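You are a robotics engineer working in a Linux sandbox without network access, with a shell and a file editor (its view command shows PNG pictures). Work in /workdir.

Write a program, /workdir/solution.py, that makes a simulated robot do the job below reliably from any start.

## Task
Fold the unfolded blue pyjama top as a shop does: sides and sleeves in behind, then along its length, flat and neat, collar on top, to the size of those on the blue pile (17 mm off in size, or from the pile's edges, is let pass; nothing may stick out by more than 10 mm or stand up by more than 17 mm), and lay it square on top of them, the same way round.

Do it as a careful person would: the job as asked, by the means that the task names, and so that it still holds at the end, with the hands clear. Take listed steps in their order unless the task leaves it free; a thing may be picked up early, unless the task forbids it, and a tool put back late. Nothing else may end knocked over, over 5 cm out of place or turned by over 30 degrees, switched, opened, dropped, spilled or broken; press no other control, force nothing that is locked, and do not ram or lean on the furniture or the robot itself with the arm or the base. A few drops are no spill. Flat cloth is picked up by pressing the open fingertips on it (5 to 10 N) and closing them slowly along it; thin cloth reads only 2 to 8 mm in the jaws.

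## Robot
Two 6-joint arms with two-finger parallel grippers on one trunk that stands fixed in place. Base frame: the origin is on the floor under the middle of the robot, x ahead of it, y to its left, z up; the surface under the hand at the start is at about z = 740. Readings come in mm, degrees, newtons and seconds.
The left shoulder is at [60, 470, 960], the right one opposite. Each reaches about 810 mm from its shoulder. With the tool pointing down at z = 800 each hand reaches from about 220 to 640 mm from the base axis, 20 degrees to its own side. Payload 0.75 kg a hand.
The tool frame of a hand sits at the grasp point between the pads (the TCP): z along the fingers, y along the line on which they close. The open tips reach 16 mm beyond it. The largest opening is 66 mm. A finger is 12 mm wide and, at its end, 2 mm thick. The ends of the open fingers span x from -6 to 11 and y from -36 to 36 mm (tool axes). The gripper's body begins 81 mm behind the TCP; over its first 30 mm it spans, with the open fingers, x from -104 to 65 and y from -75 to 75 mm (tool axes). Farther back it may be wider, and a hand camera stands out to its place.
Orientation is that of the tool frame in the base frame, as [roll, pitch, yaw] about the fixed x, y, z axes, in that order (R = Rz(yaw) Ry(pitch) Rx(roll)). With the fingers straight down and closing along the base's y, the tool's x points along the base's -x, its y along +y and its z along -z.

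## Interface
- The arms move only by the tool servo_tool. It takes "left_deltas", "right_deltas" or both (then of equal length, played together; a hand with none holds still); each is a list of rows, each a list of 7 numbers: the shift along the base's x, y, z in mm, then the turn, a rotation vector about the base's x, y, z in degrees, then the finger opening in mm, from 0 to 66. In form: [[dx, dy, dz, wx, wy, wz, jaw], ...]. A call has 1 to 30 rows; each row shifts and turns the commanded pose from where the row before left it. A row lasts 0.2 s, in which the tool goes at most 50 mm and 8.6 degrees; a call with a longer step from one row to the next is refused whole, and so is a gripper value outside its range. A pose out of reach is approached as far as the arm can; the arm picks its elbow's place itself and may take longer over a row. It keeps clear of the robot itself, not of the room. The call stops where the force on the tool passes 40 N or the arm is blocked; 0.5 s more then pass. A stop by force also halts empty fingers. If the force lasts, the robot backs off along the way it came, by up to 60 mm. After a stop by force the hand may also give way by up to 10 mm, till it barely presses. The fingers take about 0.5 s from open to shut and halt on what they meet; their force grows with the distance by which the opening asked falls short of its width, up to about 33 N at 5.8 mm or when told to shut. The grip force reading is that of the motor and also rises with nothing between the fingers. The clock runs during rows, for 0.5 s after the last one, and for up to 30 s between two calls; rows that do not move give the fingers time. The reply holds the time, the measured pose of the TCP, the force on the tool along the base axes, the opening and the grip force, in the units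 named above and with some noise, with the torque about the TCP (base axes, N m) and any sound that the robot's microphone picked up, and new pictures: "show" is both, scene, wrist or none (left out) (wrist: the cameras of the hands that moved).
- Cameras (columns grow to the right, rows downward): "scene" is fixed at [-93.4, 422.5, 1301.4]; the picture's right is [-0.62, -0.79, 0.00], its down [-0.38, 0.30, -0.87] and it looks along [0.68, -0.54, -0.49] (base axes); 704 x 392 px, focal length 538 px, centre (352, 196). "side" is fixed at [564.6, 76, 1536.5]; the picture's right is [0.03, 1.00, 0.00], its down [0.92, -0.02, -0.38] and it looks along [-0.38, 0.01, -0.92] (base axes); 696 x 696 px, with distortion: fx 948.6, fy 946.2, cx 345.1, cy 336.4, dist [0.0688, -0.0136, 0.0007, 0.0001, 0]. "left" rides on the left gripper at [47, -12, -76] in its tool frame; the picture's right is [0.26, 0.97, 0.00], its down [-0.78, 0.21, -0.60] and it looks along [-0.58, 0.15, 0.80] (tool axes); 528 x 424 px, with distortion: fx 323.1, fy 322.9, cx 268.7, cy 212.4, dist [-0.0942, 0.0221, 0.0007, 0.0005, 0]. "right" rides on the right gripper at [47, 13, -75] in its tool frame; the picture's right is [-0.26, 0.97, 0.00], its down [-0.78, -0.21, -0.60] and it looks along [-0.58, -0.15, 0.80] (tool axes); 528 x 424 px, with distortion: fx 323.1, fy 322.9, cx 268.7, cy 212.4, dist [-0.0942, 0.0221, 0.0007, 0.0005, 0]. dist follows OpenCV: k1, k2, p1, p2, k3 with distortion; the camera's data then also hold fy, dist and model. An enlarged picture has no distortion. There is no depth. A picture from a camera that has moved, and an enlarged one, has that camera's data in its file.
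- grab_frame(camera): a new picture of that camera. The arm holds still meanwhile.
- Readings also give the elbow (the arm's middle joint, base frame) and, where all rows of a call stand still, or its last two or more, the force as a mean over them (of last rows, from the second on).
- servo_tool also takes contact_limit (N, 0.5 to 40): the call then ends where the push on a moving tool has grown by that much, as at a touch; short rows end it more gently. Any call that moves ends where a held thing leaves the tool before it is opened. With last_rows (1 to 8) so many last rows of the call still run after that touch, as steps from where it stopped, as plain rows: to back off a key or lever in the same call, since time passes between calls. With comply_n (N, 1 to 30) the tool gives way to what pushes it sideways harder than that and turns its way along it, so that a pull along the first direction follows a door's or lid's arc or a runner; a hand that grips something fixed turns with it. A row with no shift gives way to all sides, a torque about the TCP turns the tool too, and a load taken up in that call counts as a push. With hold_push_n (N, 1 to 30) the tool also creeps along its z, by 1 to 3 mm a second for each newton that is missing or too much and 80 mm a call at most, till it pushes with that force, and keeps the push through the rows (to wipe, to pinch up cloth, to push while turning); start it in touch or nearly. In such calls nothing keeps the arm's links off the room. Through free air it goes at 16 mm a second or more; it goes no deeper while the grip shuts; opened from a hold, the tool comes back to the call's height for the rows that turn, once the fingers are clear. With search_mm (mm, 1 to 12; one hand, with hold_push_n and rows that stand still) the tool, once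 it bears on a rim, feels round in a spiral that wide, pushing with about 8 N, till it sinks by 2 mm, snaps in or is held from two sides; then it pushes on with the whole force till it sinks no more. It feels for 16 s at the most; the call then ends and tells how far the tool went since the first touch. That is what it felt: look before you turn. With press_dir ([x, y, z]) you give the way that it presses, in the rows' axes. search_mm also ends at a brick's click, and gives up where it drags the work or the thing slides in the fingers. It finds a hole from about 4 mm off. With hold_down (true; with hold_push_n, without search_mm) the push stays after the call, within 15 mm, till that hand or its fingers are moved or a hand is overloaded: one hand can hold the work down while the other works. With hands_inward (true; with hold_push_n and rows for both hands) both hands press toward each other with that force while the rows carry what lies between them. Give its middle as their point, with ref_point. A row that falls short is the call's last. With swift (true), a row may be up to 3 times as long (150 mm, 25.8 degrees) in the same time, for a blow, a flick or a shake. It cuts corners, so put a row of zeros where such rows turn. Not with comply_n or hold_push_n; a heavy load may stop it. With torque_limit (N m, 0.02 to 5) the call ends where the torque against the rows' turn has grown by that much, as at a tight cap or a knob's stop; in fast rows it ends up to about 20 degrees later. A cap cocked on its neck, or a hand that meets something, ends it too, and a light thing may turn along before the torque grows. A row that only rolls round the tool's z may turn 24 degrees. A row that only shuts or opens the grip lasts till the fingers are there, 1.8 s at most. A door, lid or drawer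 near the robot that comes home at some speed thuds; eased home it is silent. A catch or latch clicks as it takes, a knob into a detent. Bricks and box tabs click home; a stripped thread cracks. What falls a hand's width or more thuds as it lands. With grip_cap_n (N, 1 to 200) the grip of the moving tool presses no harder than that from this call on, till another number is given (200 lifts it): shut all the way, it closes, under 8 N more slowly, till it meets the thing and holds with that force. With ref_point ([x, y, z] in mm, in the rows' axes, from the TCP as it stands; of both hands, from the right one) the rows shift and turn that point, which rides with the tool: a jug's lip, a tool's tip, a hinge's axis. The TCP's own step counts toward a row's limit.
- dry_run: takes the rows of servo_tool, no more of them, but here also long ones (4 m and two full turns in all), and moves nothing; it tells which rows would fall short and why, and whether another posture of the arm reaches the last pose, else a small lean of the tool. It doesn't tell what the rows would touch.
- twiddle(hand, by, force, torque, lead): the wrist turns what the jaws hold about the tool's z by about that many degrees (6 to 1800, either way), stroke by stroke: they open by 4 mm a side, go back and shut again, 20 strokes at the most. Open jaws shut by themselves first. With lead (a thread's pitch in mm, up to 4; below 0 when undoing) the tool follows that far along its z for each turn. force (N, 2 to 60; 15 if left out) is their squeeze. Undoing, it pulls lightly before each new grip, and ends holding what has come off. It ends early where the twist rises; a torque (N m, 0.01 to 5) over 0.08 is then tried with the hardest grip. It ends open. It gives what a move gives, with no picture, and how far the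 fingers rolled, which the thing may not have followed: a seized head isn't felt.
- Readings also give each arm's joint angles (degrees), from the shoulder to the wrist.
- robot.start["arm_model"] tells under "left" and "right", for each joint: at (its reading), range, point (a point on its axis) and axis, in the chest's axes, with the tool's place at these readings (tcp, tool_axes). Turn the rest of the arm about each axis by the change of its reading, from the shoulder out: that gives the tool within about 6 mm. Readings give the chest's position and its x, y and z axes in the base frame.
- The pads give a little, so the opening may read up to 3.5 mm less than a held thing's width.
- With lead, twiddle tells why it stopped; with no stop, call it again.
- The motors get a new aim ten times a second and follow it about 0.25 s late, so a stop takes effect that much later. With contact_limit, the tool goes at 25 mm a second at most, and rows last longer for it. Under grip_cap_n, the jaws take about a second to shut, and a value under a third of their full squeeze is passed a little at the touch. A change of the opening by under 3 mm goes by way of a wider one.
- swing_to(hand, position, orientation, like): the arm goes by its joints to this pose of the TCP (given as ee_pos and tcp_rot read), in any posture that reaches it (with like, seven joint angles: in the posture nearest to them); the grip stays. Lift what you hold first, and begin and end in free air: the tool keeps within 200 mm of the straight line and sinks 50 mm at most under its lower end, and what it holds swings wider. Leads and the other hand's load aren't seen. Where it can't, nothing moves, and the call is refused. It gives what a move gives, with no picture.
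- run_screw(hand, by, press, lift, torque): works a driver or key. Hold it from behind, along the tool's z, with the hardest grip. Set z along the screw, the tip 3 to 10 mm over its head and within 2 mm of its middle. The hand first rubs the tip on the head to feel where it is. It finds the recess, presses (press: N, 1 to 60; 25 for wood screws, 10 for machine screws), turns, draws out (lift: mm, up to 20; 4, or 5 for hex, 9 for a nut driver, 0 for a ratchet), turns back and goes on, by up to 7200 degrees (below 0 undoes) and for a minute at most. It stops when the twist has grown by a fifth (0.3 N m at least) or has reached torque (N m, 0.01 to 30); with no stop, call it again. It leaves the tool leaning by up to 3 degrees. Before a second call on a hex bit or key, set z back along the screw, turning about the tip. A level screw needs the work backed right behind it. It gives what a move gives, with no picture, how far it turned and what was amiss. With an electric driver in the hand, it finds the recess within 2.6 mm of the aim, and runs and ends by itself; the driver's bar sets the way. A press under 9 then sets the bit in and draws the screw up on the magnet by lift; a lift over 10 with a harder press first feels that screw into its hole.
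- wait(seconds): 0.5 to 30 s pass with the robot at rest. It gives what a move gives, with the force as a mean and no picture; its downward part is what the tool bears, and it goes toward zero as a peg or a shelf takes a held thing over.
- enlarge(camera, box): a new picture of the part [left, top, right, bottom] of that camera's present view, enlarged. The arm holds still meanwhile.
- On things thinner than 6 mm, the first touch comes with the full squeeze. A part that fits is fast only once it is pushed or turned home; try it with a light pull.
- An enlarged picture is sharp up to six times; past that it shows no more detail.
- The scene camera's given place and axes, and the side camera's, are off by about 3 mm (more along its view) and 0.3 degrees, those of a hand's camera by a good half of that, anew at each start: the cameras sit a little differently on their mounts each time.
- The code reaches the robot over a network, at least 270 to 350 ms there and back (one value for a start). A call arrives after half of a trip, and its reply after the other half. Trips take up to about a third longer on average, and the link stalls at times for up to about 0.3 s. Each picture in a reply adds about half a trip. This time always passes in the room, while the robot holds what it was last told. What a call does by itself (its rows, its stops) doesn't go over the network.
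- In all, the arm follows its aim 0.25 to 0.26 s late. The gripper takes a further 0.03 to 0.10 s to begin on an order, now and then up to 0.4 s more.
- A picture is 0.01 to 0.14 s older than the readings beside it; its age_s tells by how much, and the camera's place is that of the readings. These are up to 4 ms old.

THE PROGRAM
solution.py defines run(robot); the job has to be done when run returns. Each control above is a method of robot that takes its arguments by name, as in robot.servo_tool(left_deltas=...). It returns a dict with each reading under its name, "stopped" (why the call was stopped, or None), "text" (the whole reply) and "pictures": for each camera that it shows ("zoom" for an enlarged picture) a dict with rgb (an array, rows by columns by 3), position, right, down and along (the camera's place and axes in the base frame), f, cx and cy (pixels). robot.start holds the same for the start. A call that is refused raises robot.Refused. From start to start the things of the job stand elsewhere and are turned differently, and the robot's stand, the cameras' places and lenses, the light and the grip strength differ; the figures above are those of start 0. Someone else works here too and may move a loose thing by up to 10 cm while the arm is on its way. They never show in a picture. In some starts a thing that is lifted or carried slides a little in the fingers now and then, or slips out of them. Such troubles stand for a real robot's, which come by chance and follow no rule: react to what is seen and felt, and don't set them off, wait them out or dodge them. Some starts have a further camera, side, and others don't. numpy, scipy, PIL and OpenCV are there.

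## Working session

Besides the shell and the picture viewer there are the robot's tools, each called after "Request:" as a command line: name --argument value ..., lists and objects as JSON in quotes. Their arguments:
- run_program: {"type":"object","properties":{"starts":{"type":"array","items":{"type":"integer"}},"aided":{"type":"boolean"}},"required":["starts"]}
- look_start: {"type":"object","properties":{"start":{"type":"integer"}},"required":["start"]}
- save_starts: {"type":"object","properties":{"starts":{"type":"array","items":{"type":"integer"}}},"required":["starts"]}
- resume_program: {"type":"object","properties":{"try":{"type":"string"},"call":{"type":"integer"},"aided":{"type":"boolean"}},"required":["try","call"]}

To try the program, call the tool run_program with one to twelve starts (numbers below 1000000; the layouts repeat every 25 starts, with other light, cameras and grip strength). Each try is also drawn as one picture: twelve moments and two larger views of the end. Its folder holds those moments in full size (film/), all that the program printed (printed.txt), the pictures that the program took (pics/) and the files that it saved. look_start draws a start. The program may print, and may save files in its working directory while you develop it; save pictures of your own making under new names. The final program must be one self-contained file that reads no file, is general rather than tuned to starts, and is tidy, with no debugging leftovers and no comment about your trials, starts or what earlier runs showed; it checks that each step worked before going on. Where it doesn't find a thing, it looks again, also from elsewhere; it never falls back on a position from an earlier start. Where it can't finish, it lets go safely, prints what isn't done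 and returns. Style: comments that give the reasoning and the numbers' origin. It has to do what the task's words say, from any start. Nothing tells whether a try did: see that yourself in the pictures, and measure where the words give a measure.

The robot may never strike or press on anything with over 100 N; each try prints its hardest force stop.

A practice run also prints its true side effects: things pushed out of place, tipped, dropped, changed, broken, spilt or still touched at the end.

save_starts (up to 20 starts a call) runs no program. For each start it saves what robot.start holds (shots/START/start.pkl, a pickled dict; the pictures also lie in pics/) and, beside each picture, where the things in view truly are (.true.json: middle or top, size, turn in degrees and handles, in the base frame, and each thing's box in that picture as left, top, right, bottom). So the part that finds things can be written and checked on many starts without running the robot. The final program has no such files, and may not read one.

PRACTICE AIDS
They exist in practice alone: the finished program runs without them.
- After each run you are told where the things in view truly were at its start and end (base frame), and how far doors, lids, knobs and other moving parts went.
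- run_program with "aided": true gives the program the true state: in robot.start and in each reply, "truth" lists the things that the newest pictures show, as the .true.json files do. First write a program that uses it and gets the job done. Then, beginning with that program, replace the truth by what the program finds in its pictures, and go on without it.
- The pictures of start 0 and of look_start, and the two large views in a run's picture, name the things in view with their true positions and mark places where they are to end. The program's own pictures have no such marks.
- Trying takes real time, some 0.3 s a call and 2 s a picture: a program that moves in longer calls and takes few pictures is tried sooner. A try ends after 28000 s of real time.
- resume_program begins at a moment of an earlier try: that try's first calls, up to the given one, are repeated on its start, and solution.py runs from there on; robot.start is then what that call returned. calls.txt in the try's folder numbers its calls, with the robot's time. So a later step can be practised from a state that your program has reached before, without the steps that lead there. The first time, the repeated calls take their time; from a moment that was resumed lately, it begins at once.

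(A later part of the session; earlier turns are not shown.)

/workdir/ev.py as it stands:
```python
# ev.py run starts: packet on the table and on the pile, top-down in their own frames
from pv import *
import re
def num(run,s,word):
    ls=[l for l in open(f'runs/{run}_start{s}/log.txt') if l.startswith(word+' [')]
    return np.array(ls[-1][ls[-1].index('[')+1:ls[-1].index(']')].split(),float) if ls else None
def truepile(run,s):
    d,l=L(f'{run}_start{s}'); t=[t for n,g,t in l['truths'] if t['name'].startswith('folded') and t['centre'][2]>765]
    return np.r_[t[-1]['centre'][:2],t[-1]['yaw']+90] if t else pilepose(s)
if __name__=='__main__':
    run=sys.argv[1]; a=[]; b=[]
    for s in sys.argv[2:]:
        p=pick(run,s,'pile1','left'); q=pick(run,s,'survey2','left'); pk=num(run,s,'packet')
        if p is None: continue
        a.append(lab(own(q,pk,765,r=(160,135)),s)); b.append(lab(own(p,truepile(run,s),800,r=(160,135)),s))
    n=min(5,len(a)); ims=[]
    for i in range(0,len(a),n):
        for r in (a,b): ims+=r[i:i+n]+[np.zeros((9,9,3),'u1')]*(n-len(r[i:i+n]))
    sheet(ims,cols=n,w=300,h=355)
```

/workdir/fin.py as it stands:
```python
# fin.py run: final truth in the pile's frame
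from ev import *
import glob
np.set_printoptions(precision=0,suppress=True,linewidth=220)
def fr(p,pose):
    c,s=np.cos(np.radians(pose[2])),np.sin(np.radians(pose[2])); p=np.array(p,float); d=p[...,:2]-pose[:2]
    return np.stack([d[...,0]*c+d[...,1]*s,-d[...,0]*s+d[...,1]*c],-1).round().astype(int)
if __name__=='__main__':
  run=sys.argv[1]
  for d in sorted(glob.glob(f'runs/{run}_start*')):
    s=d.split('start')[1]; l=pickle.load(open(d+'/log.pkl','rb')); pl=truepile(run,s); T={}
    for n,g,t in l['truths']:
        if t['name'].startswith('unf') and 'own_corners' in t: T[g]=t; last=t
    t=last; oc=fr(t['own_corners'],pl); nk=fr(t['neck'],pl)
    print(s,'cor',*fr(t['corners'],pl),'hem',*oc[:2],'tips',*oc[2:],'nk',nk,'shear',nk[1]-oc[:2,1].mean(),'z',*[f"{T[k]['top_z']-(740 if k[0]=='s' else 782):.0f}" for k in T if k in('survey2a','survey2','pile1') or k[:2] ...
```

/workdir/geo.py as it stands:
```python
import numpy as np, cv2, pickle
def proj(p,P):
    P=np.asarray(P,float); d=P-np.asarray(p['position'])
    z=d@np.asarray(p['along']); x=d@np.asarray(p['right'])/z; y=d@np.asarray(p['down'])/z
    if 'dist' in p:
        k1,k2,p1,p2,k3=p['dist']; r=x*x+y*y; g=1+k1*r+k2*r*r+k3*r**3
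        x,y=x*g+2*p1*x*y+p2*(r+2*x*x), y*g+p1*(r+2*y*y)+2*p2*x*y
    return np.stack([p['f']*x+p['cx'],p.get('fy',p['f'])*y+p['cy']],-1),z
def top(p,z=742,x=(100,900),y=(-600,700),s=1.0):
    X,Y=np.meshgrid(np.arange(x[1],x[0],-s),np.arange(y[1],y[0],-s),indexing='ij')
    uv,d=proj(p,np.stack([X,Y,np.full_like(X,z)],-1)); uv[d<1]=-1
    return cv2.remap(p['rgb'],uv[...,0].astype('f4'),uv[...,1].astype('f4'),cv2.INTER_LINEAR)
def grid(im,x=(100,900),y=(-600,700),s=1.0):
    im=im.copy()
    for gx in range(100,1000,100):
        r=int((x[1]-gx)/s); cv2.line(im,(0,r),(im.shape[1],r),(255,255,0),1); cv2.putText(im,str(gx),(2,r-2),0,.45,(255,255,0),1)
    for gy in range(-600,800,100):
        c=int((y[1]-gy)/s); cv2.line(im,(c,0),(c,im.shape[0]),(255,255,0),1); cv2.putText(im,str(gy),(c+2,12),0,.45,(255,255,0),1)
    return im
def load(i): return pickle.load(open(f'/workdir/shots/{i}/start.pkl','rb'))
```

```bash
cd /workdir && for s in 758 753 756; do echo == $s; cut -c1-170 runs/029_start$s/log.txt | grep -v '^\[' | head -60; done; cat dev/dbg.py; cat shw.py
```

```text
== 758
#1 2.2s rt4 calibrate calibrate | l [ 269.8  117.5 1147.9] e=[-0.2  2.5 -2.1] F=[-2.2  5.6 -4.4] gap=66.1 | r [ 269.5 -165.3 1147.3] e=[-0.5 -0.3 -2.7] F=[-0.4  0.  -2.2]
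   truth [[643, 136, 742], [676, -195, 742], [341, -315, 743], [289, 187, 743]] neck [227.0, -73.0, 742.0] top 750.0 open 1.0
#2 5.4s rt8 calibrate calibrate | l [330.4 131.1 859.7] e=[ 0.4 -3.9 -0.3] F=[ 0.7 -1.7  1.8] gap=66.1 | r [ 333.2 -184.6  861.5] e=[3.2 0.4 1.5] F=[0.1 1.9 2. ] gap=66.1
#3 7.9s rt11 calibrate calibrate | l [430.4 133.2 901.1] e=[ 0.4 -1.8  1.1] F=[-6.4  4.7 -1.1] gap=66.1 | r [ 428.3 -185.   897.3] e=[-1.7  0.  -2.7] F=[-4.5 -2.4 -0.2] g
top [657.3 -21.4   6.1  -0.1  -0.2] 1.0 0.012244897959183673 738.6627485643812 ['scene', 'right', 'left', 'side']
#4 11.2s rt15 look_down_on pile0 | l [ 335.6  381.7 1117.6] e=[-4.4  1.7 -2.4] F=[ 1.  -0.1 -2.5] gap=66.1
pile [379.1 374.3  -7.4   0.4] [0.8774193548387097, 0.9806451612903225]
#5 14.7s rt20 slide reach | l [471.1  75.5 810.6] e=[0.1 1.2 2. ] F=[-3.7  5.1  1.2] gap=0.0 | r [ 494.9 -153.9  807.6] e=[-0.6  0.4 -1. ] F=[-4.  -2.8  0.7] gap=0.0
  misplaced 0.02028397565922921
#6 16.8s rt21 slide reach | l [471.1  73.9 749.9] e=[ 0.  -0.4  1.2] F=[ 0.  -0.4  1.5] gap=0.0 | r [ 496.  -153.1  750.6] e=[0.5 1.2 2. ] F=[1.9 0.4 1.8] gap=0.0
#7 20.0s rt41 slide slide | l [524.9  74.8 740.9] e=[53.9  0.4 -7.7] F=[-7.6  5.   6.7] gap=0.0 | r [ 525.2 -153.4  740.5] e=[29.7  1.  -8.2] F=[-6.6 -2.9  6. ] gap=0.0
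   truth [[689, 123, 742], [699, -209, 742], [357, -301, 744], [355, 202, 742]] neck [268.0, -49.0, 742.0] top 749.0 open 1.0
#8 21.5s rt52 slide slide | l [527.5  76.  798.2] e=[ 2.6  1.2 -2.7] F=[ 1.4 -0.4 -3.1] gap=0.0 | r [ 527.4 -151.8  808.1] e=[2.2 1.5 7.6] F=[ 1.2  1.1 -1.1] gap=0.0
   truth [[692, 122, 742], [701, -209, 742], [357, -300, 743], [355, 202, 742]] neck [268.0, -49.0, 742.0] top 749.0 open 1.0
#9 24.3s rt57 survey survey0 | l [ 330.8  189.3 1025.7] e=[ 0.8 -0.7  5.7] F=[ 2.9 -2.6  2. ] gap=66.1 | r [ 331.2 -191.5 1017.6] e=[ 1.2 -1.5 -2.4] F=[3.  2.7 0.9] gap=6
top? [699.9 -38.8   0.5  -0.1  -0.2] 0.87 0.01
  hem end [-5.9  2.8  0.9 -0.  -0. ]
#11 28.4s rt64 slide reach | l [610.7 101.9 812.7] e=[0.1 1.9 4.1] F=[-5.9  5.8  1.2] gap=0.0 | r [ 613.5 -177.1  802.9] e=[-4.  -1.2 -5.7] F=[-5.7 -3.   0.7] gap=0.0
  misplaced 0.030800821355236138
#12 30.4s rt67 slide reach | l [613.3 101.  748.4] e=[ 2.7  1.  -0.2] F=[-5.9  4.7  1.6] gap=0.0 | r [ 618.1 -174.9  748.4] e=[ 0.6  1.  -0.3] F=[-5.7 -2.6  0.8] gap=0.0
#13 33.1s rt87 slide slide | l [634.   94.8 744. ] e=[23.3 -5.2 -4.7] F=[-6.9  5.9  5.5] gap=0.0 | r [ 633.1 -173.6  743.2] e=[15.6  2.3 -5.5] F=[-8.5 -3.7  5.9] gap=0.0
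   truth [[712, 115, 742], [714, -209, 742], [370, -301, 743], [367, 202, 742]] neck [279.0, -50.0, 742.0] top 749.0 open 1.0
#14 34.5s rt99 slide slide | l [635.1  95.5 802.8] e=[ 1.1  0.7 -1.2] F=[ 6.6 -5.6 -1.9] gap=0.0 | r [ 634.9 -173.7  808.2] e=[ 1.8 -0.1  5. ] F=[ 7.9  5.2 -0.7] gap=0.0
   truth [[712, 117, 742], [713, -212, 742], [370, -301, 743], [367, 202, 742]] neck [279.0, -50.0, 742.0] top 749.0 open 1.0
#15 37.6s rt104 survey survey0 | l [ 329.4  189.9 1018.2] e=[-0.6 -0.1 -1.8] F=[ 3.4 -2.6 -0.1] gap=65.8 | r [ 334.1 -187.8 1018. ] e=[ 4.1  2.2 -2. ] F=[3.5 2.5 0.7] gap
top? [711.5 -40.    0.4  -0.1  -0.2] 1.0 0.01
squared [711.5 -40.    0.4  -0.1  -0.2] [710.  -40.    0.   -0.1  -0.2]
#17 41.0s rt109 hover hover | l [371.6 211.5 825.5] e=[-1.  -0.9 -3.2] F=[-0.5 -0.3  0.4] gap=39.8 | r [ 373.6 -295.6  822.8] e=[-2.9  2.  -5.8] F=[-0.3  1.6  1.6] gap=39
#18 42.5s rt112 hover hover | l [375.2 211.6 778. ] e=[ 2.7 -0.8 -0.6] F=[-0.6 -1.7  1.7] gap=39.8 | r [ 378.6 -296.9  779.1] e=[2.1 0.7 0.4] F=[0.6 0.9 1.4] gap=39.5
#19 44.6s rt117 close_on down | l [373.6 211.7 745. ] e=[ 0.  -0.   0.3] F=[ 1.3 -0.7  2. ] gap=39.8 | r [ 381.4 -300.3  744.8] e=[-0.1 -0.9  0.1] F=[-2.7 -0.8  1.6] gap=
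#20 47.4s rt147 close_on press | l [374.  210.5 739.7] e=[ 0.4 -1.3 -5. ] F=[ 2.  -0.5  9. ] gap=39.8 | r [ 384.3 -299.2  740.9] e=[ 2.8  0.1 -3.8] F=[-2.2 -1.6  7.8] gap
   truth [[712, 117, 742], [713, -212, 742], [374, -299, 745], [368, 201, 741]] neck [279.0, -50.0, 742.0] top 749.0 open 1.0
#21 49.1s rt172 close_on close | l [372.6 195.  739.7] e=[ -1.4 -15.5   0. ] F=[-3.5  3.2  5.9] gap=2.2 | r [ 385.8 -280.6  741.3] e=[ 1.5 18.6  0.4] F=[-3.1 -2.9  6.1] g
   truth [[711, 120, 742], [713, -213, 742], [375, -287, 743], [367, 190, 741]] neck [285.0, -51.0, 742.0] top 751.0 open 1.0
#22 52.4s rt220 fold_side over | r [380.3 -20.2 796.3] e=[ 1.  -2.5  3.7] F=[-4.  -4.  -0.3] gap=2.5
   truth [[711, 120, 742], [716, -147, 747], [374, -27, 799], [367, 189, 741]] neck [285.0, -51.0, 742.0] top 806.0 open 0.81
#23 54.3s rt243 fold_side over | r [349.2   8.4 760.6] e=[ 1.1 -0.8  3.9] F=[1.5 0.6 0.1] gap=2.5
   truth [[711, 119, 742], [696, -120, 754], [343, 3, 763], [367, 189, 741]] neck [284.0, -50.0, 742.0] top 771.0 open 0.76
#24 55.8s rt258 fold_side open | r [347.3  21.1 758.1] e=[-0.7 -0.1  1.4] F=[-3.1 -7.   0.1] gap=29.7
   truth [[711, 119, 742], [697, -121, 753], [357, 17, 754], [367, 189, 741]] neck [284.0, -50.0, 742.0] top 767.0 open 0.76
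#25 58.5s rt282 fold_side open | r [ 331.  -218.4  900.4] e=[1.  1.6 0.4] F=[ 2.4  1.9 -1.5] gap=65.5
   truth [[711, 119, 742], [697, -121, 753], [357, 17, 754], [367, 188, 741]] neck [284.0, -50.0, 742.0] top 767.0 open 0.76
INJECT drop over
#26 61.1s rt306 fold_side over | l [376.1  27.5 840.1] e=[-2.9  2.   8.6] F=[-3.4  5.6 -1. ] gap=2.2
   truth [[709, 117, 752], [697, -121, 753], [357, 17, 754], [367, 22, 841]] neck [284.0, -51.0, 742.0] top 848.0 open 0.64
#27 62.8s rt320 fold_side over | l [378.1  24.5 830.8] e=[-0.9 -1.  -0.8] F=[0.1 0.5 1. ] gap=25.2
   truth [[710, 119, 742], [697, -121, 753], [358, 17, 753], [419, -4, 771]] neck [284.0, -51.0, 742.0] top 771.0 open 0.68
#28 64.4s rt325 fold_side over | l [374.7 -67.2 794.7] e=[-5.   0.2  2.1] F=[-4.6  6.3  0.5] gap=25.2
#29 66.3s rt328 fold_side over | l [379.7 -71.4 793.1] e=[-0.  -3.9  0.5] F=[ 1.2 -2.6  0.4] gap=0.0
#30 68.2s rt330 fold_side over | l [350.3 -95.  756. ] e=[ 1.4 -0.2 -0.7] F=[-4.4  8.2  1.1] gap=0.0
#31 69.6s rt335 fold_side open | l [ 349.8 -104.5  754.2] e=[ 0.8  2.3 -2.5] F=[-4.5  7.6  1.2] gap=30.0
#32 72.7s rt339 fold_side open | l [332.6 219.7 902.2] e=[ 2.6 -0.3  2.2] F=[ 3.  -3.4 -0.9] gap=66.1
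#33 74.3s rt344 survey survey1 | l [ 331.2  194.6 1018.1] e=[ 1.2  4.6 -1.9] F=[ 0.   0.3 -2.9] gap=66.1 | r [ 329.6 -188.1 1024.1] e=[-0.4  1.9  4.1] F=[-0.1 -0.5 -3.3] 
outermost [(-352.0, 90.0), (-234.0, 154.0)]
#35 78.1s rt349 hover hover | l [473.1 106.  827.3] e=[-3.2 -1.1 -1.3] F=[-5.1  4.3 -0.3] gap=40.0
#36 79.6s rt351 hover hover | l [479.2 108.1 779.4] e=[2.8 0.9 0.8] F=[ 1.3 -1.7  1.4] gap=40.0
#37 81.5s rt356 close_on down | l [477.3 108.5 743.7] e=[ 0.9  1.3 -1. ] F=[-0.3  0.4  1.9] gap=40.0
#38 84.4s rt374 close_on press | l [479.8 106.3 738.9] e=[ 3.5 -0.9 -5.8] F=[-4.4  4.7  7.9] gap=39.8
   truth [[710, 119, 742], [697, -121, 753], [358, 17, 753], [419, -4, 770]] neck [284.0, -51.0, 742.0] top 770.0 open 0.68
#39 86.1s rt390 close_on close | l [481.5  90.  738.9] e=[  1.6 -16.2   0.1] F=[-4.7  6.3  8.2] gap=2.5
== 753
#1 2.1s rt5 calibrate calibrate | l [ 270.   116.8 1146.9] e=[ 0.   1.8 -3.1] F=[-3.2  3.8 -4.1] gap=66.0 | r [ 270.6 -165.1 1147.3] e=[ 0.6 -0.1 -2.7] F=[-1.9 -4.  -3.9]
   truth [[709, 63, 742], [687, -269, 742], [336, -332, 743], [369, 171, 743]] neck [264.0, -75.0, 742.0] top 748.0 open 1.0
#2 5.3s rt11 calibrate calibrate | l [331.  136.3 858.2] e=[ 1.   1.3 -1.8] F=[-0.8  0.7  0.6] gap=66.0 | r [ 330.1 -185.4  859.7] e=[ 0.1 -0.4 -0.3] F=[1.1 0.4 1.2] gap=
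#3 7.7s rt15 calibrate calibrate | l [430.  133.9 900.9] e=[-0.  -1.1  0.9] F=[-4.   4.4 -0.2] gap=66.0 | r [ 429.9 -184.8  899.6] e=[-0.1  0.2 -0.4] F=[-5.5 -3.8 -1. ] g
top [ 700.  -102.4   -3.7    0.2    0.1] 1.0 0.011494252873563218 738.3960263289948 ['scene', 'right', 'left', 'side']
#4 11.2s rt19 look_down_on pile0 | l [ 340.8  379.2 1120.3] e=[ 0.8 -0.8  0.3] F=[ 0.2  0.4 -2.7] gap=66.0
pile [357.  378.9   8.1   0.8] [0.9741935483870968, 0.8598726114649682]
#5 15.1s rt26 slide reach | l [530.4  23.2 810. ] e=[-2.4 -0.6  1.6] F=[-6.6  6.2  0.8] gap=0.0 | r [ 517.2 -206.5  808.2] e=[-0.6 -0.8 -0.2] F=[-4.8 -1.7  1. ] gap=0.0
  misplaced 0.07304785894206549
#6 17.1s rt29 slide reach | l [533.8  23.  749.1] e=[ 0.9 -0.8  0.7] F=[-5.2  6.2  1.1] gap=0.0 | r [ 518.2 -206.2  749.4] e=[ 0.3 -0.5  1. ] F=[1.6 0.3 0.4] gap=0.0
#7 20.1s rt50 slide slide | l [533.5  57.7 743.3] e=[ 0.7 33.9 -5.1] F=[ 3.4 -5.1  6.5] gap=0.0 | r [ 530.6 -170.2  739.8] e=[12.7 35.5 -8.6] F=[-4.9 -4.2  4.9] gap=0.0
   truth [[705, 107, 742], [699, -226, 742], [363, -311, 743], [358, 193, 741]] neck [272.0, -60.0, 742.0] top 747.0 open 1.0
#8 21.6s rt62 slide slide | l [534.   57.7 805.8] e=[ 0.5 -0.   2.5] F=[-0.9  1.  -1.9] gap=0.0 | r [ 531.  -168.4  804.2] e=[0.5 1.8 4.4] F=[ 0.4  0.8 -1.6] gap=0.0
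   truth [[703, 110, 742], [700, -223, 742], [364, -310, 743], [357, 194, 741]] neck [272.0, -59.0, 742.0] top 747.0 open 1.0
#9 24.3s rt67 survey survey0 | l [ 330.5  190.5 1018.5] e=[ 0.5  0.5 -1.5] F=[ 2.4 -2.9  0.9] gap=65.8 | r [ 328.3 -189.4 1022. ] e=[-1.7  0.6  2. ] F=[3.6 2.8 0.9] gap=6
top? [708.8 -52.9   0.7   0.2   0. ] 0.9 0.01
  hem end [-4.9 -3.4 -1.   0.  -0. ]
#11 28.3s rt75 slide reach | l [624.8  81.4 808.4] e=[-0.  -0.8  0. ] F=[-5.8  6.6  1.1] gap=0.0 | r [ 620.2 -193.6  806.1] e=[-2.9  0.1 -2.3] F=[-7.2 -4.   0.1] gap=0.0
  misplaced 0.08009153318077804
#12 30.3s rt78 slide reach | l [624.2  82.3 748.8] e=[-0.5  0.1  0.4] F=[-4.4  5.9  2.2] gap=0.0 | r [ 624.4 -193.6  748.2] e=[ 1.2  0.2 -0.2] F=[-0.4  0.4  1.5] gap=0.0
#13 33.0s rt99 slide slide | l [637.   84.3 745.2] e=[12.3  2.1 -3.2] F=[-6.7  3.8  4.8] gap=0.0 | r [ 639.1 -188.4  742.8] e=[16.   5.3 -5.6] F=[-8.5 -3.7  6.8] gap=0.0
   truth [[715, 111, 742], [712, -219, 742], [368, -307, 743], [368, 197, 742]] neck [280.0, -54.0, 742.0] top 747.0 open 1.0
#14 34.5s rt109 slide slide | l [637.3  84.  804.3] e=[ 0.3 -0.3 -0.9] F=[ 6.1 -5.9 -2.6] gap=0.0 | r [ 641.3 -188.3  807. ] e=[2.2 0.2 4.2] F=[-1.6 -1.3 -1.7] gap=0.0
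   truth [[714, 113, 742], [713, -219, 742], [368, -306, 743], [368, 198, 742]] neck [280.0, -54.0, 742.0] top 747.0 open 1.0
#15 37.6s rt115 survey survey0 | l [ 331.   192.8 1016.3] e=[ 1.   2.8 -3.7] F=[ 2.8 -2.4  0.3] gap=65.8 | r [ 330.9 -189.5 1017.7] e=[ 0.9  0.5 -2.3] F=[3.1 3.1 0.6] gap
top? [716.8 -53.6   0.    0.2   0. ] 1.0 0.0
squared [716.8 -53.6   0.    0.2   0. ] [716.8 -50.    0.    0.2   0.1]
#17 41.0s rt119 hover hover | l [379.2 201.4 826.1] e=[-0.5  0.2 -2.3] F=[-2.9  2.2  1.2] gap=39.8 | r [ 378.8 -308.8  826.8] e=[-1.1 -0.  -1.6] F=[0.2 0.4 2.4] gap=39.8
#18 42.5s rt122 hover hover | l [380.4 201.7 779.4] e=[0.7 0.4 1. ] F=[ 0.2 -1.   1.7] gap=39.8 | r [ 381.1 -309.6  777.5] e=[ 1.2 -0.9 -0.9] F=[1.  0.5 1.7] gap=39.8
#19 44.5s rt127 close_on down | l [380.2 200.8 743.6] e=[-0.1  0.7 -0.7] F=[0.1 0.6 2. ] gap=39.8 | r [ 379.3 -309.1  744.2] e=[-0.4  0.3 -0.2] F=[0.5 0.3 1.2] gap=39.8
   truth [[714, 113, 742], [713, -219, 742], [368, -306, 742], [368, 198, 742]] neck [280.0, -54.0, 742.0] top 747.0 open 1.0
#20 47.4s rt176 close_on press | l [381.3 199.9 740. ] e=[ 1.1 -0.2 -4.4] F=[-1.5  2.5  7.9] gap=39.8 | r [ 380.6 -308.5  740.5] e=[ 1.   0.9 -3.9] F=[0.7 0.1 7.5] gap=40
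   truth [[714, 113, 742], [713, -219, 742], [369, -306, 741], [369, 196, 741]] neck [280.0, -54.0, 742.0] top 747.0 open 1.0
#21 49.0s rt208 close_on close | l [381.3 182.6 739.7] e=[ -0.  -17.3  -0.3] F=[-2.2  4.4  8.7] gap=2.3 | r [ 379.4 -292.7  740.3] e=[-1.2 15.8 -0.2] F=[-2.9 -3.4  8.8] g
   truth [[710, 111, 742], [709, -221, 742], [368, -294, 740], [370, 185, 741]] neck [284.0, -54.0, 742.0] top 752.0 open 1.0
#22 52.3s rt259 fold_side over | r [384.2 -28.9 801.8] e=[-0.6 -0.   9.5] F=[-3.2 -5.2  0.2] gap=1.8
   truth [[710, 111, 742], [712, -158, 748], [374, -34, 798], [370, 184, 741]] neck [283.0, -53.0, 742.0] top 808.0 open 0.81
#23 54.1s rt283 fold_side over | r [353.9  -1.1 755.8] e=[ 0.1  0.7 -0.6] F=[0.  0.  1.7] gap=1.8
   truth [[710, 110, 742], [695, -132, 753], [344, -5, 752], [370, 184, 741]] neck [282.0, -52.0, 742.0] top 767.0 open 0.75
#24 55.6s rt296 fold_side open | r [353.5  10.1 755.3] e=[-0.2 -0.1 -1.1] F=[-2.5 -5.5  0.5] gap=29.9
   truth [[710, 110, 742], [695, -133, 753], [351, -6, 754], [370, 184, 741]] neck [282.0, -52.0, 742.0] top 766.0 open 0.75
#25 58.3s rt319 fold_side open | r [ 331.5 -216.9  899.6] e=[ 1.5  3.1 -0.4] F=[ 2.3  2.4 -0.9] gap=65.8
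   truth [[710, 110, 742], [695, -133, 753], [351, -6, 754], [370, 183, 741]] neck [282.0, -52.0, 742.0] top 766.0 open 0.75
#26 61.5s rt349 fold_side over | l [384.6 -77.9 800.3] e=[-0.2  0.7  8. ] F=[ 1.  -1.1  0.3] gap=2.3
   truth [[713, 47, 747], [695, -133, 753], [348, -9, 753], [373, -76, 800]] neck [282.0, -53.0, 742.0] top 810.0 open 0.55
#27 63.4s rt363 fold_side over | l [ 353.7 -106.4  756.9] e=[-0.1 -0.6  0.5] F=[ 1.3 -1.2  0.8] gap=2.3
   truth [[699, 20, 752], [695, -132, 753], [347, -12, 754], [343, -105, 757]] neck [282.0, -53.0, 742.0] top 771.0 open 0.5
#28 64.9s rt376 fold_side open | l [ 353.  -117.   754.4] e=[-0.9  0.7 -2. ] F=[-0.4  2.3  0.9] gap=30.4
   truth [[699, 22, 749], [695, -132, 753], [347, -11, 753], [350, -104, 750]] neck [282.0, -53.0, 742.0] top 769.0 open 0.5
#29 68.0s rt390 fold_side open | l [330.4 218.8 898.6] e=[ 0.4 -1.2 -1.4] F=[ 3.9 -3.9 -0.8] gap=66.0
   truth [[699, 22, 749], [695, -132, 753], [347, -11, 753], [351, -104, 753]] neck [282.0, -52.0, 742.0] top 769.0 open 0.5
#30 69.7s rt393 survey survey1 | l [ 329.   189.6 1019.7] e=[-1.  -0.4 -0.3] F=[-0.8  0.4 -3.1] gap=66.0 | r [ 329.1 -191.4 1020.8] e=[-0.9 -1.4  0.8] F=[-1.1 -0.3 -2.4] 
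outermost [(-332.0, 90.0), (-322.0, 90.0)]
folded? [718.1 -56.7  -0.7  86.7  85.1  89.1  82.4  81.2  91.7] 0.92 0.0
strip [718.1 -56.7  -0.7  86.7  85.1  89.1  82.4  81.2  91.7]
INJECT after fold_sides
#32 73.5s rt399 slide reach | l [519.3   9.5 809.2] e=[0.4 1.8 0.8] F=[-6.   5.5  0.2] gap=0.0 | r [ 516.3 -117.2  806.8] e=[-1.1 -0.9 -1.6] F=[-4.8 -3.2  0.8] gap=0.0
#33 75.0s rt404 slide reach | l [519.1   6.4 748.5] e=[ 0.2 -1.3  0.1] F=[-5.8  5.7  1.3] gap=0.0 | r [ 517.8 -116.5  749.1] e=[ 0.4 -0.3  0.7] F=[1.7 1.  1.1] gap=0.0
   truth [[699, 22, 749], [695, -132, 752], [347, -11, 753], [351, -104, 753]] neck [282.0, -52.0, 742.0] top 769.0 open 0.5
#34 78.2s rt437 slide slide | l [524.7  53.6 741.8] e=[ 5.8 45.8 -6.6] F=[ 4.5 -6.6  7.6] gap=0.0 | r [535.2 -66.3 742.2] e=[17.8 50.  -6.2] F=[-6.  -5.4  5.6] gap=0.0
== 756
#1 1.7s rt4 calibrate calibrate | l [ 270.3  115.2 1148. ] e=[ 0.3  0.2 -2. ] F=[-2.7  4.7 -4.7] gap=66.0 | r [ 270.9 -164.8 1148.2] e=[ 0.9  0.2 -1.8] F=[-1.9 -4.1 -3.1]
   truth [[646, 121, 742], [679, -210, 742], [343, -330, 743], [292, 172, 743]] neck [230.0, -88.0, 742.0] top 749.0 open 1.0
#2 4.8s rt8 calibrate calibrate | l [329.8 133.9 859.1] e=[-0.2 -1.1 -0.9] F=[ 1.1 -0.9  1.3] gap=66.0 | r [ 328.9 -184.   860. ] e=[-1.1  1.  -0. ] F=[0.9 0.4 1.5] gap=6
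#3 7.2s rt11 calibrate calibrate | l [429.6 135.5 899.4] e=[-0.4  0.5 -0.6] F=[-5.8  4.8 -0.9] gap=66.0 | r [ 430.5 -184.8  900.6] e=[0.5 0.2 0.6] F=[-5.7 -4.2  0.1] gap=
top [661.2 -50.9   5.2   0.1   0.3] 1.0 0.05755395683453238 738.4799450061399 ['scene', 'right', 'left', 'side']
#4 10.5s rt15 look_down_on pile0 | l [ 339.7  380.7 1119.9] e=[-0.3  0.7 -0.1] F=[ 0.3  0.1 -2.4] gap=66.0
pile [359.2 389.9  -7.3   0.1] [0.967741935483871, 0.8516129032258064]
#5 14.2s rt20 slide reach | l [476.2  47.5 809.1] e=[-0.3 -0.2  0.6] F=[-4.6  5.3  0.2] gap=0.0 | r [ 497.2 -183.4  808.5] e=[-0.1 -2.1 -0. ] F=[-0.3  0.   2.1] gap=0.0
  misplaced 0.022727272727272728
#6 16.2s rt23 slide reach | l [475.5  48.2 748. ] e=[-1.   0.5 -0.4] F=[ 0.  -1.2  0.9] gap=0.0 | r [ 498.7 -181.3  749.2] e=[ 1.3 -0.   0.7] F=[1.4 0.  1.4] gap=0.0
#7 19.4s rt46 slide slide | l [523.9  62.6 742.1] e=[47.4 14.9 -6.4] F=[-6.9  4.4  6.3] gap=0.0 | r [ 525.3 -165.   739.1] e=[28.  16.3 -9.4] F=[-6.  -3.3  5.9] gap=0.0
   truth [[692, 120, 742], [694, -213, 742], [360, -303, 743], [350, 200, 742]] neck [267.0, -53.0, 742.0] top 748.0 open 1.0
#8 20.9s rt57 slide slide | l [525.4  61.7 807.2] e=[ 1.5 -0.9  5.1] F=[-0.8  1.6 -0.5] gap=0.0 | r [ 524.7 -165.4  804.1] e=[-0.6 -0.4  5. ] F=[-0.6 -1.  -2.1] gap=0.0
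   truth [[695, 120, 742], [695, -212, 742], [360, -303, 743], [350, 200, 741]] neck [267.0, -52.0, 742.0] top 748.0 open 1.0
#9 23.5s rt62 survey survey0 | l [ 328.8  189.9 1017.3] e=[-1.2 -0.1 -2.7] F=[ 2.3 -3.7  0.2] gap=65.8 | r [ 329.4 -187.5 1019.5] e=[-0.6  2.5 -0.5] F=[4.2 2.9 0.5] gap=6
top? [700.3 -50.4   0.7   0.1   0.3] 0.98 0.01
  hem end [-1.2 -1.8 -0.5 -0.  -0. ]
#11 27.5s rt69 slide reach | l [620.2  88.1 805.9] e=[ 1.6  2.5 -2.6] F=[-5.8  5.1  0. ] gap=0.0 | r [ 619.3 -190.7  809.4] e=[-0.3 -0.3  0.9] F=[-6.7 -4.   0.4] gap=0.0
  misplaced 0.004024144869215292
#12 29.5s rt72 slide reach | l [618.   84.  749.5] e=[-0.6 -1.5  1. ] F=[-4.5  4.8  1.9] gap=0.0 | r [ 619.7 -190.   748.1] e=[ 0.   0.4 -0.4] F=[1.  1.3 1.5] gap=0.0
#13 32.0s rt90 slide slide | l [630.1  79.7 745.5] e=[11.5 -5.9 -3. ] F=[-7.3  3.1  7.2] gap=0.0 | r [ 629.6 -187.5  740.6] e=[10.   2.9 -7.9] F=[-7.  -3.3  6.8] gap=0.0
   truth [[705, 115, 742], [703, -211, 742], [360, -301, 743], [359, 203, 742]] neck [271.0, -49.0, 742.0] top 748.0 open 1.0
#14 33.4s rt101 slide slide | l [629.2  78.8 805.2] e=[-0.9 -0.9 -0.3] F=[ 6.6 -4.9 -2.2] gap=0.0 | r [ 630.2 -188.7  800.8] e=[ 0.6 -1.2  0.2] F=[ 1.3  0.8 -2.1] gap=0.0
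   truth [[705, 118, 742], [705, -213, 742], [361, -301, 743], [359, 203, 742]] neck [272.0, -49.0, 742.0] top 748.0 open 1.0
#15 36.5s rt107 survey survey0 | l [ 329.8  189.6 1015.6] e=[-0.2 -0.4 -4.4] F=[ 3.1 -2.7  1.4] gap=65.8 | r [ 330.7 -188.7 1020.4] e=[0.7 1.3 0.4] F=[3.5 3.7 0.9] gap=66
top? [705.3 -54.3  -0.3   0.1   0.3] 0.95 0.01
squared [705.3 -54.3  -0.3   0.1   0.3] [710.  -50.    0.    0.1   0.3]
#17 39.8s rt111 hover hover | l [368.5 202.3 825.5] e=[-1.1 -0.1 -3. ] F=[-2.   2.3  0.8] gap=39.8 | r [ 367.  -306.5  829.3] e=[-0.1  1.1  0.8] F=[0.3 0.3 1.6] gap=40.0
#18 41.3s rt114 hover hover | l [371.1 202.4 778.6] e=[1.5 0.  0.1] F=[ 0.2 -0.9  0.8] gap=39.8 | r [ 367.8 -307.7  778.6] e=[ 0.8 -0.   0.2] F=[0.6 0.5 1.9] gap=40.0
#19 43.3s rt117 close_on down | l [370.9 204.1 744.6] e=[-0.5  0.5  0.1] F=[ 0.9 -1.1  0.7] gap=39.8 | r [ 365.  -308.6  744.7] e=[-1.1 -0.9  0.2] F=[0.7 0.8 1.2] gap=40.
#20 46.2s rt146 close_on press | l [371.7 203.4 740.6] e=[ 0.3 -0.3 -3.9] F=[-0.5  0.5  8.4] gap=39.8 | r [ 364.9 -308.4  739.8] e=[-1.2 -0.7 -4.6] F=[ 0.8 -0.7  7.6] gap
   truth [[705, 118, 742], [705, -213, 742], [361, -300, 741], [360, 202, 741]] neck [272.0, -49.0, 742.0] top 748.0 open 1.0
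#21 47.8s rt171 close_on close | l [371.8 188.3 740.3] e=[  0.1 -15.1  -0.3] F=[-2.1  3.8  7.7] gap=2.6 | r [ 366.3 -291.6  739.6] e=[ 1.4 16.8 -0.3] F=[-4.  -3.4  9.6] g
   truth [[703, 119, 742], [697, -214, 742], [362, -289, 740], [361, 192, 741]] neck [275.0, -43.0, 742.0] top 751.0 open 1.0
#22 49.2s rt190 grip letgo | r [ 363.6 -308.5  754. ] e=[-2.6 -0.8  5.5] F=[ 2.9  1.9 -2.4] gap=39.8
   truth [[703, 119, 742], [697, -214, 742], [360, -286, 741], [361, 191, 741]] neck [274.0, -42.0, 742.0] top 756.0 open 1.0
#23 50.7s rt207 grip letgo | r [ 365.7 -307.8  799.9] e=[-0.5 -0.2  6.4] F=[-1.5  0.2 -3.2] gap=39.8
#24 53.9s rt237 fold_side over | l [369.8 -74.9 797.3] e=[-3.4  2.7  4.9] F=[-2.6  2.6  0.3] gap=2.6
   truth [[705, 53, 746], [697, -214, 742], [360, -286, 741], [363, -71, 798]] neck [274.0, -42.0, 742.0] top 807.0 open 0.8
#25 55.8s rt252 fold_side over | l [ 343.3 -104.9  758. ] e=[ 1.2 -0.4  1.5] F=[0.6 1.  0.9] gap=2.6
   truth [[691, 28, 753], [698, -213, 742], [360, -286, 741], [336, -103, 758]] neck [274.0, -42.0, 742.0] top 768.0 open 0.74
#26 57.2s rt264 fold_side open | l [ 341.4 -116.1  757.6] e=[-0.6  0.4  1.1] F=[-1.5  5.3  0.8] gap=29.6
   truth [[691, 29, 752], [698, -213, 742], [360, -286, 741], [351, -111, 755]] neck [274.0, -42.0, 742.0] top 767.0 open 0.74
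#27 60.3s rt272 fold_side open | l [329.4 216.7 903.1] e=[-0.6 -3.3  3.1] F=[ 2.8 -2.3 -0.8] gap=65.5
#28 62.8s rt277 survey survey1 | l [ 330.3  190.8 1021.6] e=[0.3 0.8 1.6] F=[-0.6  1.4 -2.2] gap=65.5 | r [ 328.5 -191.5 1020.8] e=[-1.5 -1.5  0.8] F=[ 0.8  0.3 -3. ] gap
outermost [(-334.0, 242.0), (-322.0, 90.0)]
#30 66.2s rt281 hover hover | r [ 368.  -303.2  829.3] e=[0.9 2.4 0.8] F=[1.7 0.2 1.9] gap=39.8
#31 67.7s rt284 hover hover | r [ 367.9 -306.8  778.7] e=[ 0.9 -1.2  0.2] F=[1.4 0.6 1.7] gap=39.8
#32 69.5s rt288 close_on down | r [ 365.3 -307.1  743.7] e=[-1.7 -1.5 -0.7] F=[1.6 0.2 1.8] gap=39.8
#33 72.3s rt314 close_on press | r [ 364.5 -307.3  740.1] e=[-2.5 -1.7 -4.4] F=[-0.9 -1.5  8.1] gap=39.5
   truth [[691, 29, 752], [698, -213, 742], [361, -285, 740], [351, -111, 755]] neck [274.0, -42.0, 742.0] top 767.0 open 0.74
#34 74.0s rt329 close_on close | r [ 365.5 -288.8  740.1] e=[ 0.9 18.5 -0. ] F=[-3.7 -3.1  5.7] gap=0.0
   truth [[691, 29, 752], [698, -213, 742], [361, -286, 741], [351, -111, 755]] neck [274.0, -43.0, 742.0] top 767.0 open 0.74
#35 75.4s rt341 grip letgo | r [ 365.8 -305.8  756.8] e=[-1.2 -0.1  8.3] F=[ 3.   1.4 -2.4] gap=39.5
   truth [[691, 29, 752], [698, -213, 742], [359, -289, 741], [351, -111, 755]] neck [273.0, -43.0, 742.0] top 767.0 open 0.74
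#36 76.9s rt343 grip letgo | r [ 365.6 -306.5  801.8] e=[-1.5 -0.8  8.4] F=[-1.  -0.2 -2.5] gap=39.5
#37 79.3s rt348 survey survey1 | l [ 329.3  189.9 1020.9] e=[-0.7 -0.1  0.9] F=[-0.6 -0.4  0.5] gap=65.5 | r [ 328.8 -190.  1022. ] e=[-1.2  0.   2. ] F=[-0.2  0.1 -1.8] 
outermost [(-338.0, 246.0)]
#39 82.7s rt353 hover hover | r [ 366.1 -302.9  828.5] e=[-0.9  0.8 -0. ] F=[ 0.  -0.4  2. ] gap=39.5
#40 84.2s rt355 hover hover | r [ 367.7 -304.3  778.5] e=[ 0.6 -0.7  0. ] F=[0.6 0.4 1.9] gap=39.5


import os, pickle, time, traceback
np.set_printoptions(precision=1, suppress=True, linewidth=200)
class Spy:
    """development only: logs calls and views"""
    def __init__(s, robot):
        s.r=robot; s.start=robot.start; s.Refused=robot.Refused; s.f=open('log.txt','w'); s.t0=time.time(); s.tag=''; s.views=[]; s.truths=[]; s.joints=[]; s.last=robot.start; s.n=0
        s.num=int(os.getcwd().split('start')[-1].split('_')[0]) if 'start' in os.getcwd() else 0
    def say(s,*a): print(*a,file=s.f,flush=True)
    def __getattr__(s,name):
        def f(**kw):
            s.last=getattr(s.r,name)(**kw); s.n+=1; s.kw=kw; s.name=name; return s.last
        return f
def spy_on(robot):
    global SPY
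    SPY=Spy(robot); take=Rig.take
    def take2(rig,reply):
        v=take(rig,reply); s=SPY
        import sys
        fr=sys._getframe(1); names=[]
        while fr and len(names)<1:
            if fr.f_code.co_name not in('move','press','grab','<listcomp>','take2'): names.append(fr.f_code.co_name)
            fr=fr.f_back
        line=f"#{s.n} {reply.get('time_s',0):.1f}s rt{time.time()-s.t0:.0f} {names[0]} {s.tag}"
        for a in rig.arms:
            if a.name+'_deltas' in getattr(s,'kw',{}):
                s.joints.append(dict(n=s.n,tag=s.tag,arm=a.name,q=a.joints.copy(),cmd=a.command,qc=a.inverse(*a.command,a.joints)[0],drag=a.drag.copy(),bias=np.zeros(6),unsure=a.unsure,press='hold_push_n' in s.kw,F=a.force,T=reply.get(a.name+'_wrist_torque'),J=a.forward(a.joints)[2]))
                p,R=a.pose(); line+=f" | {a.name[0]} {p} e={p-a.aim[0]} F={a.force} gap={a.gap}"
        if reply.get('stopped'): line+=' STOP '+reply['stopped'][:80]
        if s.name!='grab_frame': s.say(line)
        for tl in (reply.get('text') or '').split('\n'):
            if any(w in tl for w in ('short','reach','thud','itself')): s.say('   TEXT',tl[:300])
        for w in v: s.views.append((s.n,s.tag or names[0],w))
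        for t in reply.get('truth') or []:
            if t['name'].startswith('unf') and getattr(s,'lt',None)!=t.get('own_corners'):
                s.lt=t.get('own_corners'); s.say('   truth',np.array(t['own_corners']).astype(int).tolist(),'neck',t['neck'],'top',t['top_z'],'open',t['lies_open'])
            s.truths.append((s.n,s.tag,t))
        s.rig=rig
        return v
    Rig.take=take2
    return SPY
def spy_save():
    s=SPY
    if not hasattr(s,'rig'): return
    s.rig.eyes.place([w for _,_,w in s.views])
    pickle.dump(dict(joints=s.joints,truths=s.truths,errors=s.rig.eyes.errors,certainty=s.rig.eyes.certainty,cast=s.rig.eyes.cast,extra=getattr(s,'__dict__').get('extra'),
       views=[dict(n=n,tag=t,camera=w.camera,rgb=w.rgb,origin=w.origin,axes=w.axes,lens=w.lens,dist=w.dist,given=w.given,joints=getattr(w,'joints',None)) for n,t,w in s.views]),open('log.pkl','wb'))
def run(robot):
    spy=spy_on(robot)
    try: main(spy)
    except Exception: spy.say(traceback.format_exc()); print(traceback.format_exc()[-300:])
    finally: spy_save()
# shw.py run tag camera starts...: top-down pictures
import sys
from plan import *; from sheet import sheet
def pick(run,s,tag,cam,k=-1):
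    d,l=L(f'{run}_start{s}'); v=[v for v in l['views'] if v['tag']==tag and v['camera']==cam]
    return asp(v[k]) if v else None
def lab(im,t): im=np.ascontiguousarray(im); cv2.putText(im,str(t),(40,40),0,.8,(255,0,0),2); return im
if __name__=='__main__':
    run,tag,cam=sys.argv[1:4]; ims=[]
    for s in sys.argv[4:]:
        for c in cam.split(','):
            p=pick(run,s,tag,c.upper().lower())
            if p: ims.append(lab(td(p,z=750,s=1.1,x=(190,740),y=(-220,220)) if c.islower() else p['rgb'],s))
    sheet(ims,cols=min(4,len(ims)) if cam.islower() else 3,**(dict(w=400,h=500) if cam.islower() else {}))
```

View /workdir/runs/029_start758/film.png

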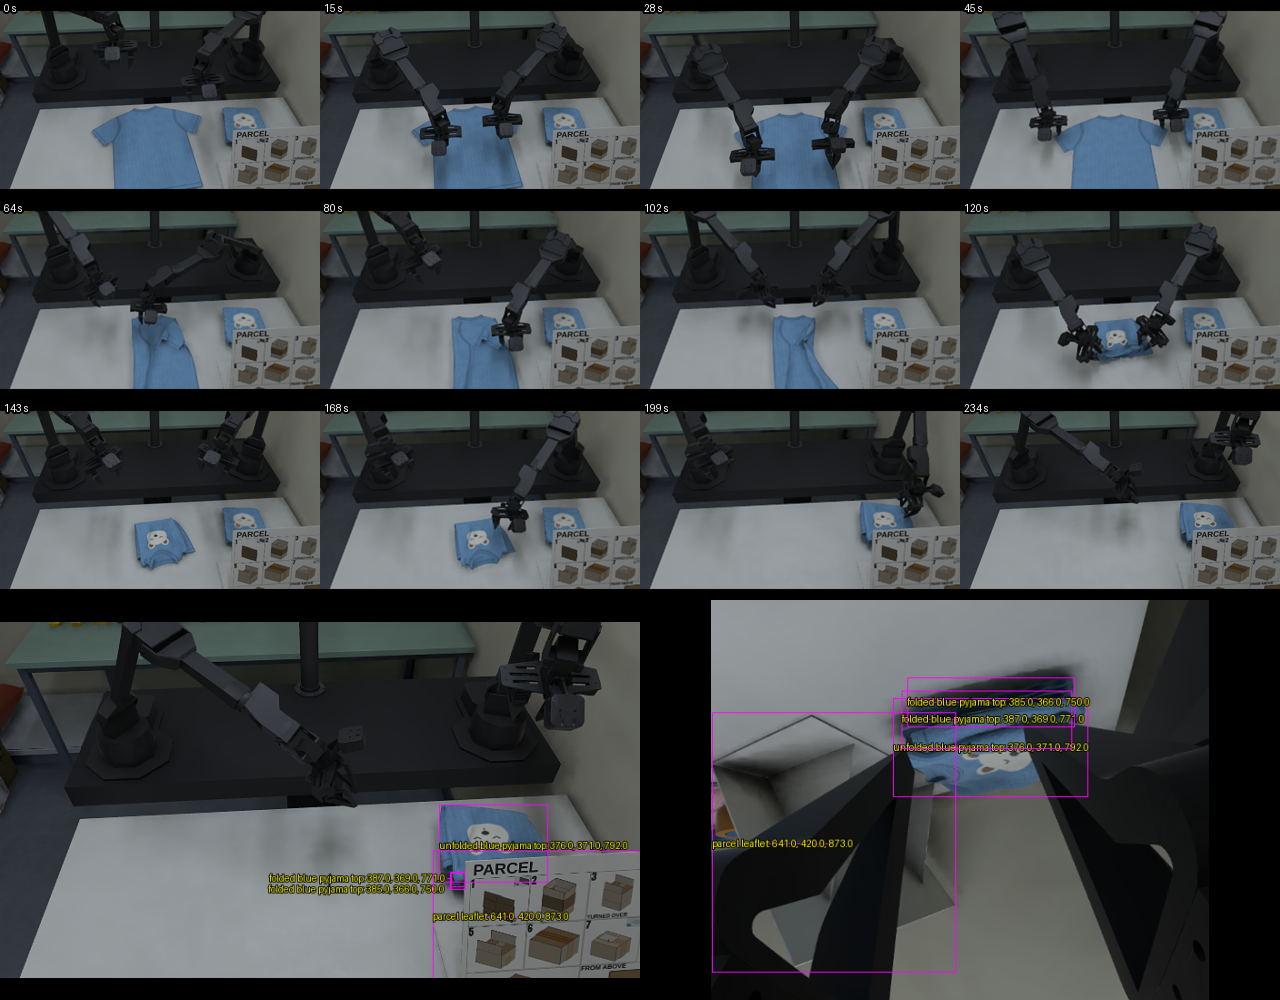

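```bash
cd /workdir && grep -hE '^(strip|hem|packet|collar|placed|INJECT|  misp)|^folded\?|^top\?' runs/029_start753/log.txt | cut -c1-150 | tail -16; echo; grep -h '^strip' runs/02[689]_start*/log.txt | tr -d '[]' | awk '{print $5,$8}' | tr '\n' ';'; cat t_strip.py | head -30; cat plan.py | head -40
```

```text
  misplaced 0.08009153318077804
top? [716.8 -53.6   0.    0.2   0. ] 1.0 0.0
folded? [718.1 -56.7  -0.7  86.7  85.1  89.1  82.4  81.2  91.7] 0.92 0.0
strip [718.1 -56.7  -0.7  86.7  85.1  89.1  82.4  81.2  91.7]
INJECT after fold_sides
INJECT done
folded? [727.2  23.1   8.5  66.5  88.5  90.4 112.9  81.1  90.1] 0.91 0.04
strip [727.2  23.1   8.5  66.5  88.5  90.4 112.9  81.1  90.1]
folded? [718.9 -35.2   2.  121.9  96.8  88.2  52.2  75.2  96.3] 0.93 0.03
strip [718.9 -35.2   2.  121.9  96.8  88.2  52.2  75.2  96.3]
hem [502.3 -37.2   2.7  84.1  85.5] [500.3 -22.    2.   87.   86. ] -218.0
top? [420.  -41.8   2.2 228.4 189.2] 0.95 0.01
packet [420.  -41.8   2.2 228.4 189.2]
collar [18.3 -1.2  4.5 99.4]
  misplaced 0.05357142857142857
placed [  1.4  -3.9   4.5 224.8 201.5] cov 0.8862275449101796 0.009036144578313253

89.5 79.5;86.9 99.2;84.9 90.3;77. 86.3;89.1 79.6;85.7 84.3;88.4 75.8;81.8 84.5;104.1 70.;88.5 80.3;94.2 73.;88.5 88.5;97. 74.5;104.2 76.2;88.8 90.2;86.7 92.3;88.3 89.2;87.1 84.5;92.5 91.5;95.4 83.5;90.5 79.7;95.8 80.7;95.3 77.;88.3 80.8;108.8 81.5;88.5 78.6;80.8 100.9;86.7 82.4;66.5 112.9;121.9 52.2;86. 71.3;112.1 55.;59.9 101.6;87.9 80.8;75.9 92.3;84.1 99.9;227.5 56.1;85.1 82.4;97.6 79.5;80.3 87.;from fin import *
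run=sys.argv[1]; ims=[]
for s in sys.argv[2:]:
    d,l=L(f'{run}_start{s}'); st=num(run,s,'strip')
    t=[t for n,g,t in l['truths'] if t['name'].startswith('unf') and 'own_corners' in t and g=='survey1'][-1]
    pose=np.r_[st[0]-215,st[1],st[2]]; im=np.ascontiguousarray(own(pick(run,s,'survey1','left'),pose,750,r=(250,130)))
    for q in fr(t['own_corners'],pose): cv2.circle(im,(int((130-q[1])*2),int((250-q[0])*2)),6,(255,0,0),2)
    print(s,fr(t['own_corners'],st).tolist(),np.array(t['own_corners'])[:,2],st)
    ims.append(lab(im,s))
sheet(ims,cols=len(ims),w=380,h=731)
# top-down pictures from a run's log.pkl
import sys,pickle,glob,json,numpy as np,cv2
import geo
def L(run): 
    d=glob.glob(f'/workdir/runs/{run}')[0]; return d,pickle.load(open(d+'/log.pkl','rb'))
def asp(v): return dict(rgb=v['rgb'],position=v['origin'],right=v['axes'][:,0],down=v['axes'][:,1],along=v['axes'][:,2],f=v['lens'][0,0],fy=v['lens'][1,1],cx=v['lens'][0,2],cy=v['lens'][1,2],dist=v['dist'])
def frompng(f):
    p=json.load(open(f[:-4]+'.json')); p['rgb']=cv2.imread(f)[:,:,::-1].copy(); return p
def td(p,z=748,x=(160,760),y=(-300,300),s=1.0): return geo.grid(geo.top(p,z,x,y,s),x,y,s)
```

```bash
cd /workdir && cat t_chk.py | head -30
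```

```text
from off import *
import re,glob
from ev import num
def marks(outline):
    ends=np.roll(outline,-1,axis=0); M=[];N=[]
    for a,b in zip(outline,ends):
        k=int(np.linalg.norm(b-a)/5)+1; M.append(np.linspace(a,b,k,endpoint=False)); n=np.cross(b-a,UP); N.append(np.tile(n/np.linalg.norm(n),(k,1)))
    return np.vstack(M),np.vstack(N)
def wrong(eyes,views,outline,margin=12):
    M,N=marks(outline); M=M+eyes.table*UP
    v=eyes.plan(views,np.stack([M-margin*N,M+margin*N]))*[[1],[-1]]
    return '%.2f/%d'%((v<-.5).sum()/max(1,(abs(v)>.5).sum()),(abs(v)>.5).sum())
for run in sys.argv[1:]:
  for d in sorted(glob.glob(f'runs/{run}_start*')):
    s=d.split('start')[1]; L=Log(run,s); txt=open(d+'/log.txt').read()
    top=num(run,s,'top'); sq=num(run,s,'squared'); pile=num(run,s,'pile'); pk=num(run,s,'packet'); st=num(run,s,'strip')
    l=[x for x in txt.split('\n') if x.startswith('squared')][0]; goal=np.array(l.split('[')[2].split(']')[0].split(),float)
    pc=re.findall(r'^pile .*\[(0\.\d\d)\d*, (0\.\d\d)',txt,re.M)
    covs=[float(x.split()[-1]) for x in txt.split('\n') if x.split()[:1] in(['squared'],['strip'],['packet'])]
    H=L.views('hover'); n0=H[0].n; H0=[v for v in H if v.n==n0]
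    print(s,'sq',(sq-goal)[:3],'pile',[f'{a}/{b}' for a,b in pc],'cov',np.round(np.array(covs)*100),'cal',max(wrong(L.eyes,[v],top_outline(top)) for v in L.views('calibrate')),'slv',wrong(L.eyes,H0,top_outline(sq)),wrong(L.eyes,H0,top_outline(sq+[20,0,0,0,0])),wrong(L.eyes,H0,top_outline(sq+[0,20,0,0,0])),
      'sh',wrong(L.eyes,[v for v in H if v.n==H[2].n],strip_outline(st)),'pk',wrong(L.eyes,[v for v in H if v.n==H[4].n],packet_outline(pk)),wrong(L.eyes,[v for v in H if v.n==H[4].n],packet_outline(pk+[0,20,0,0,0])))
```

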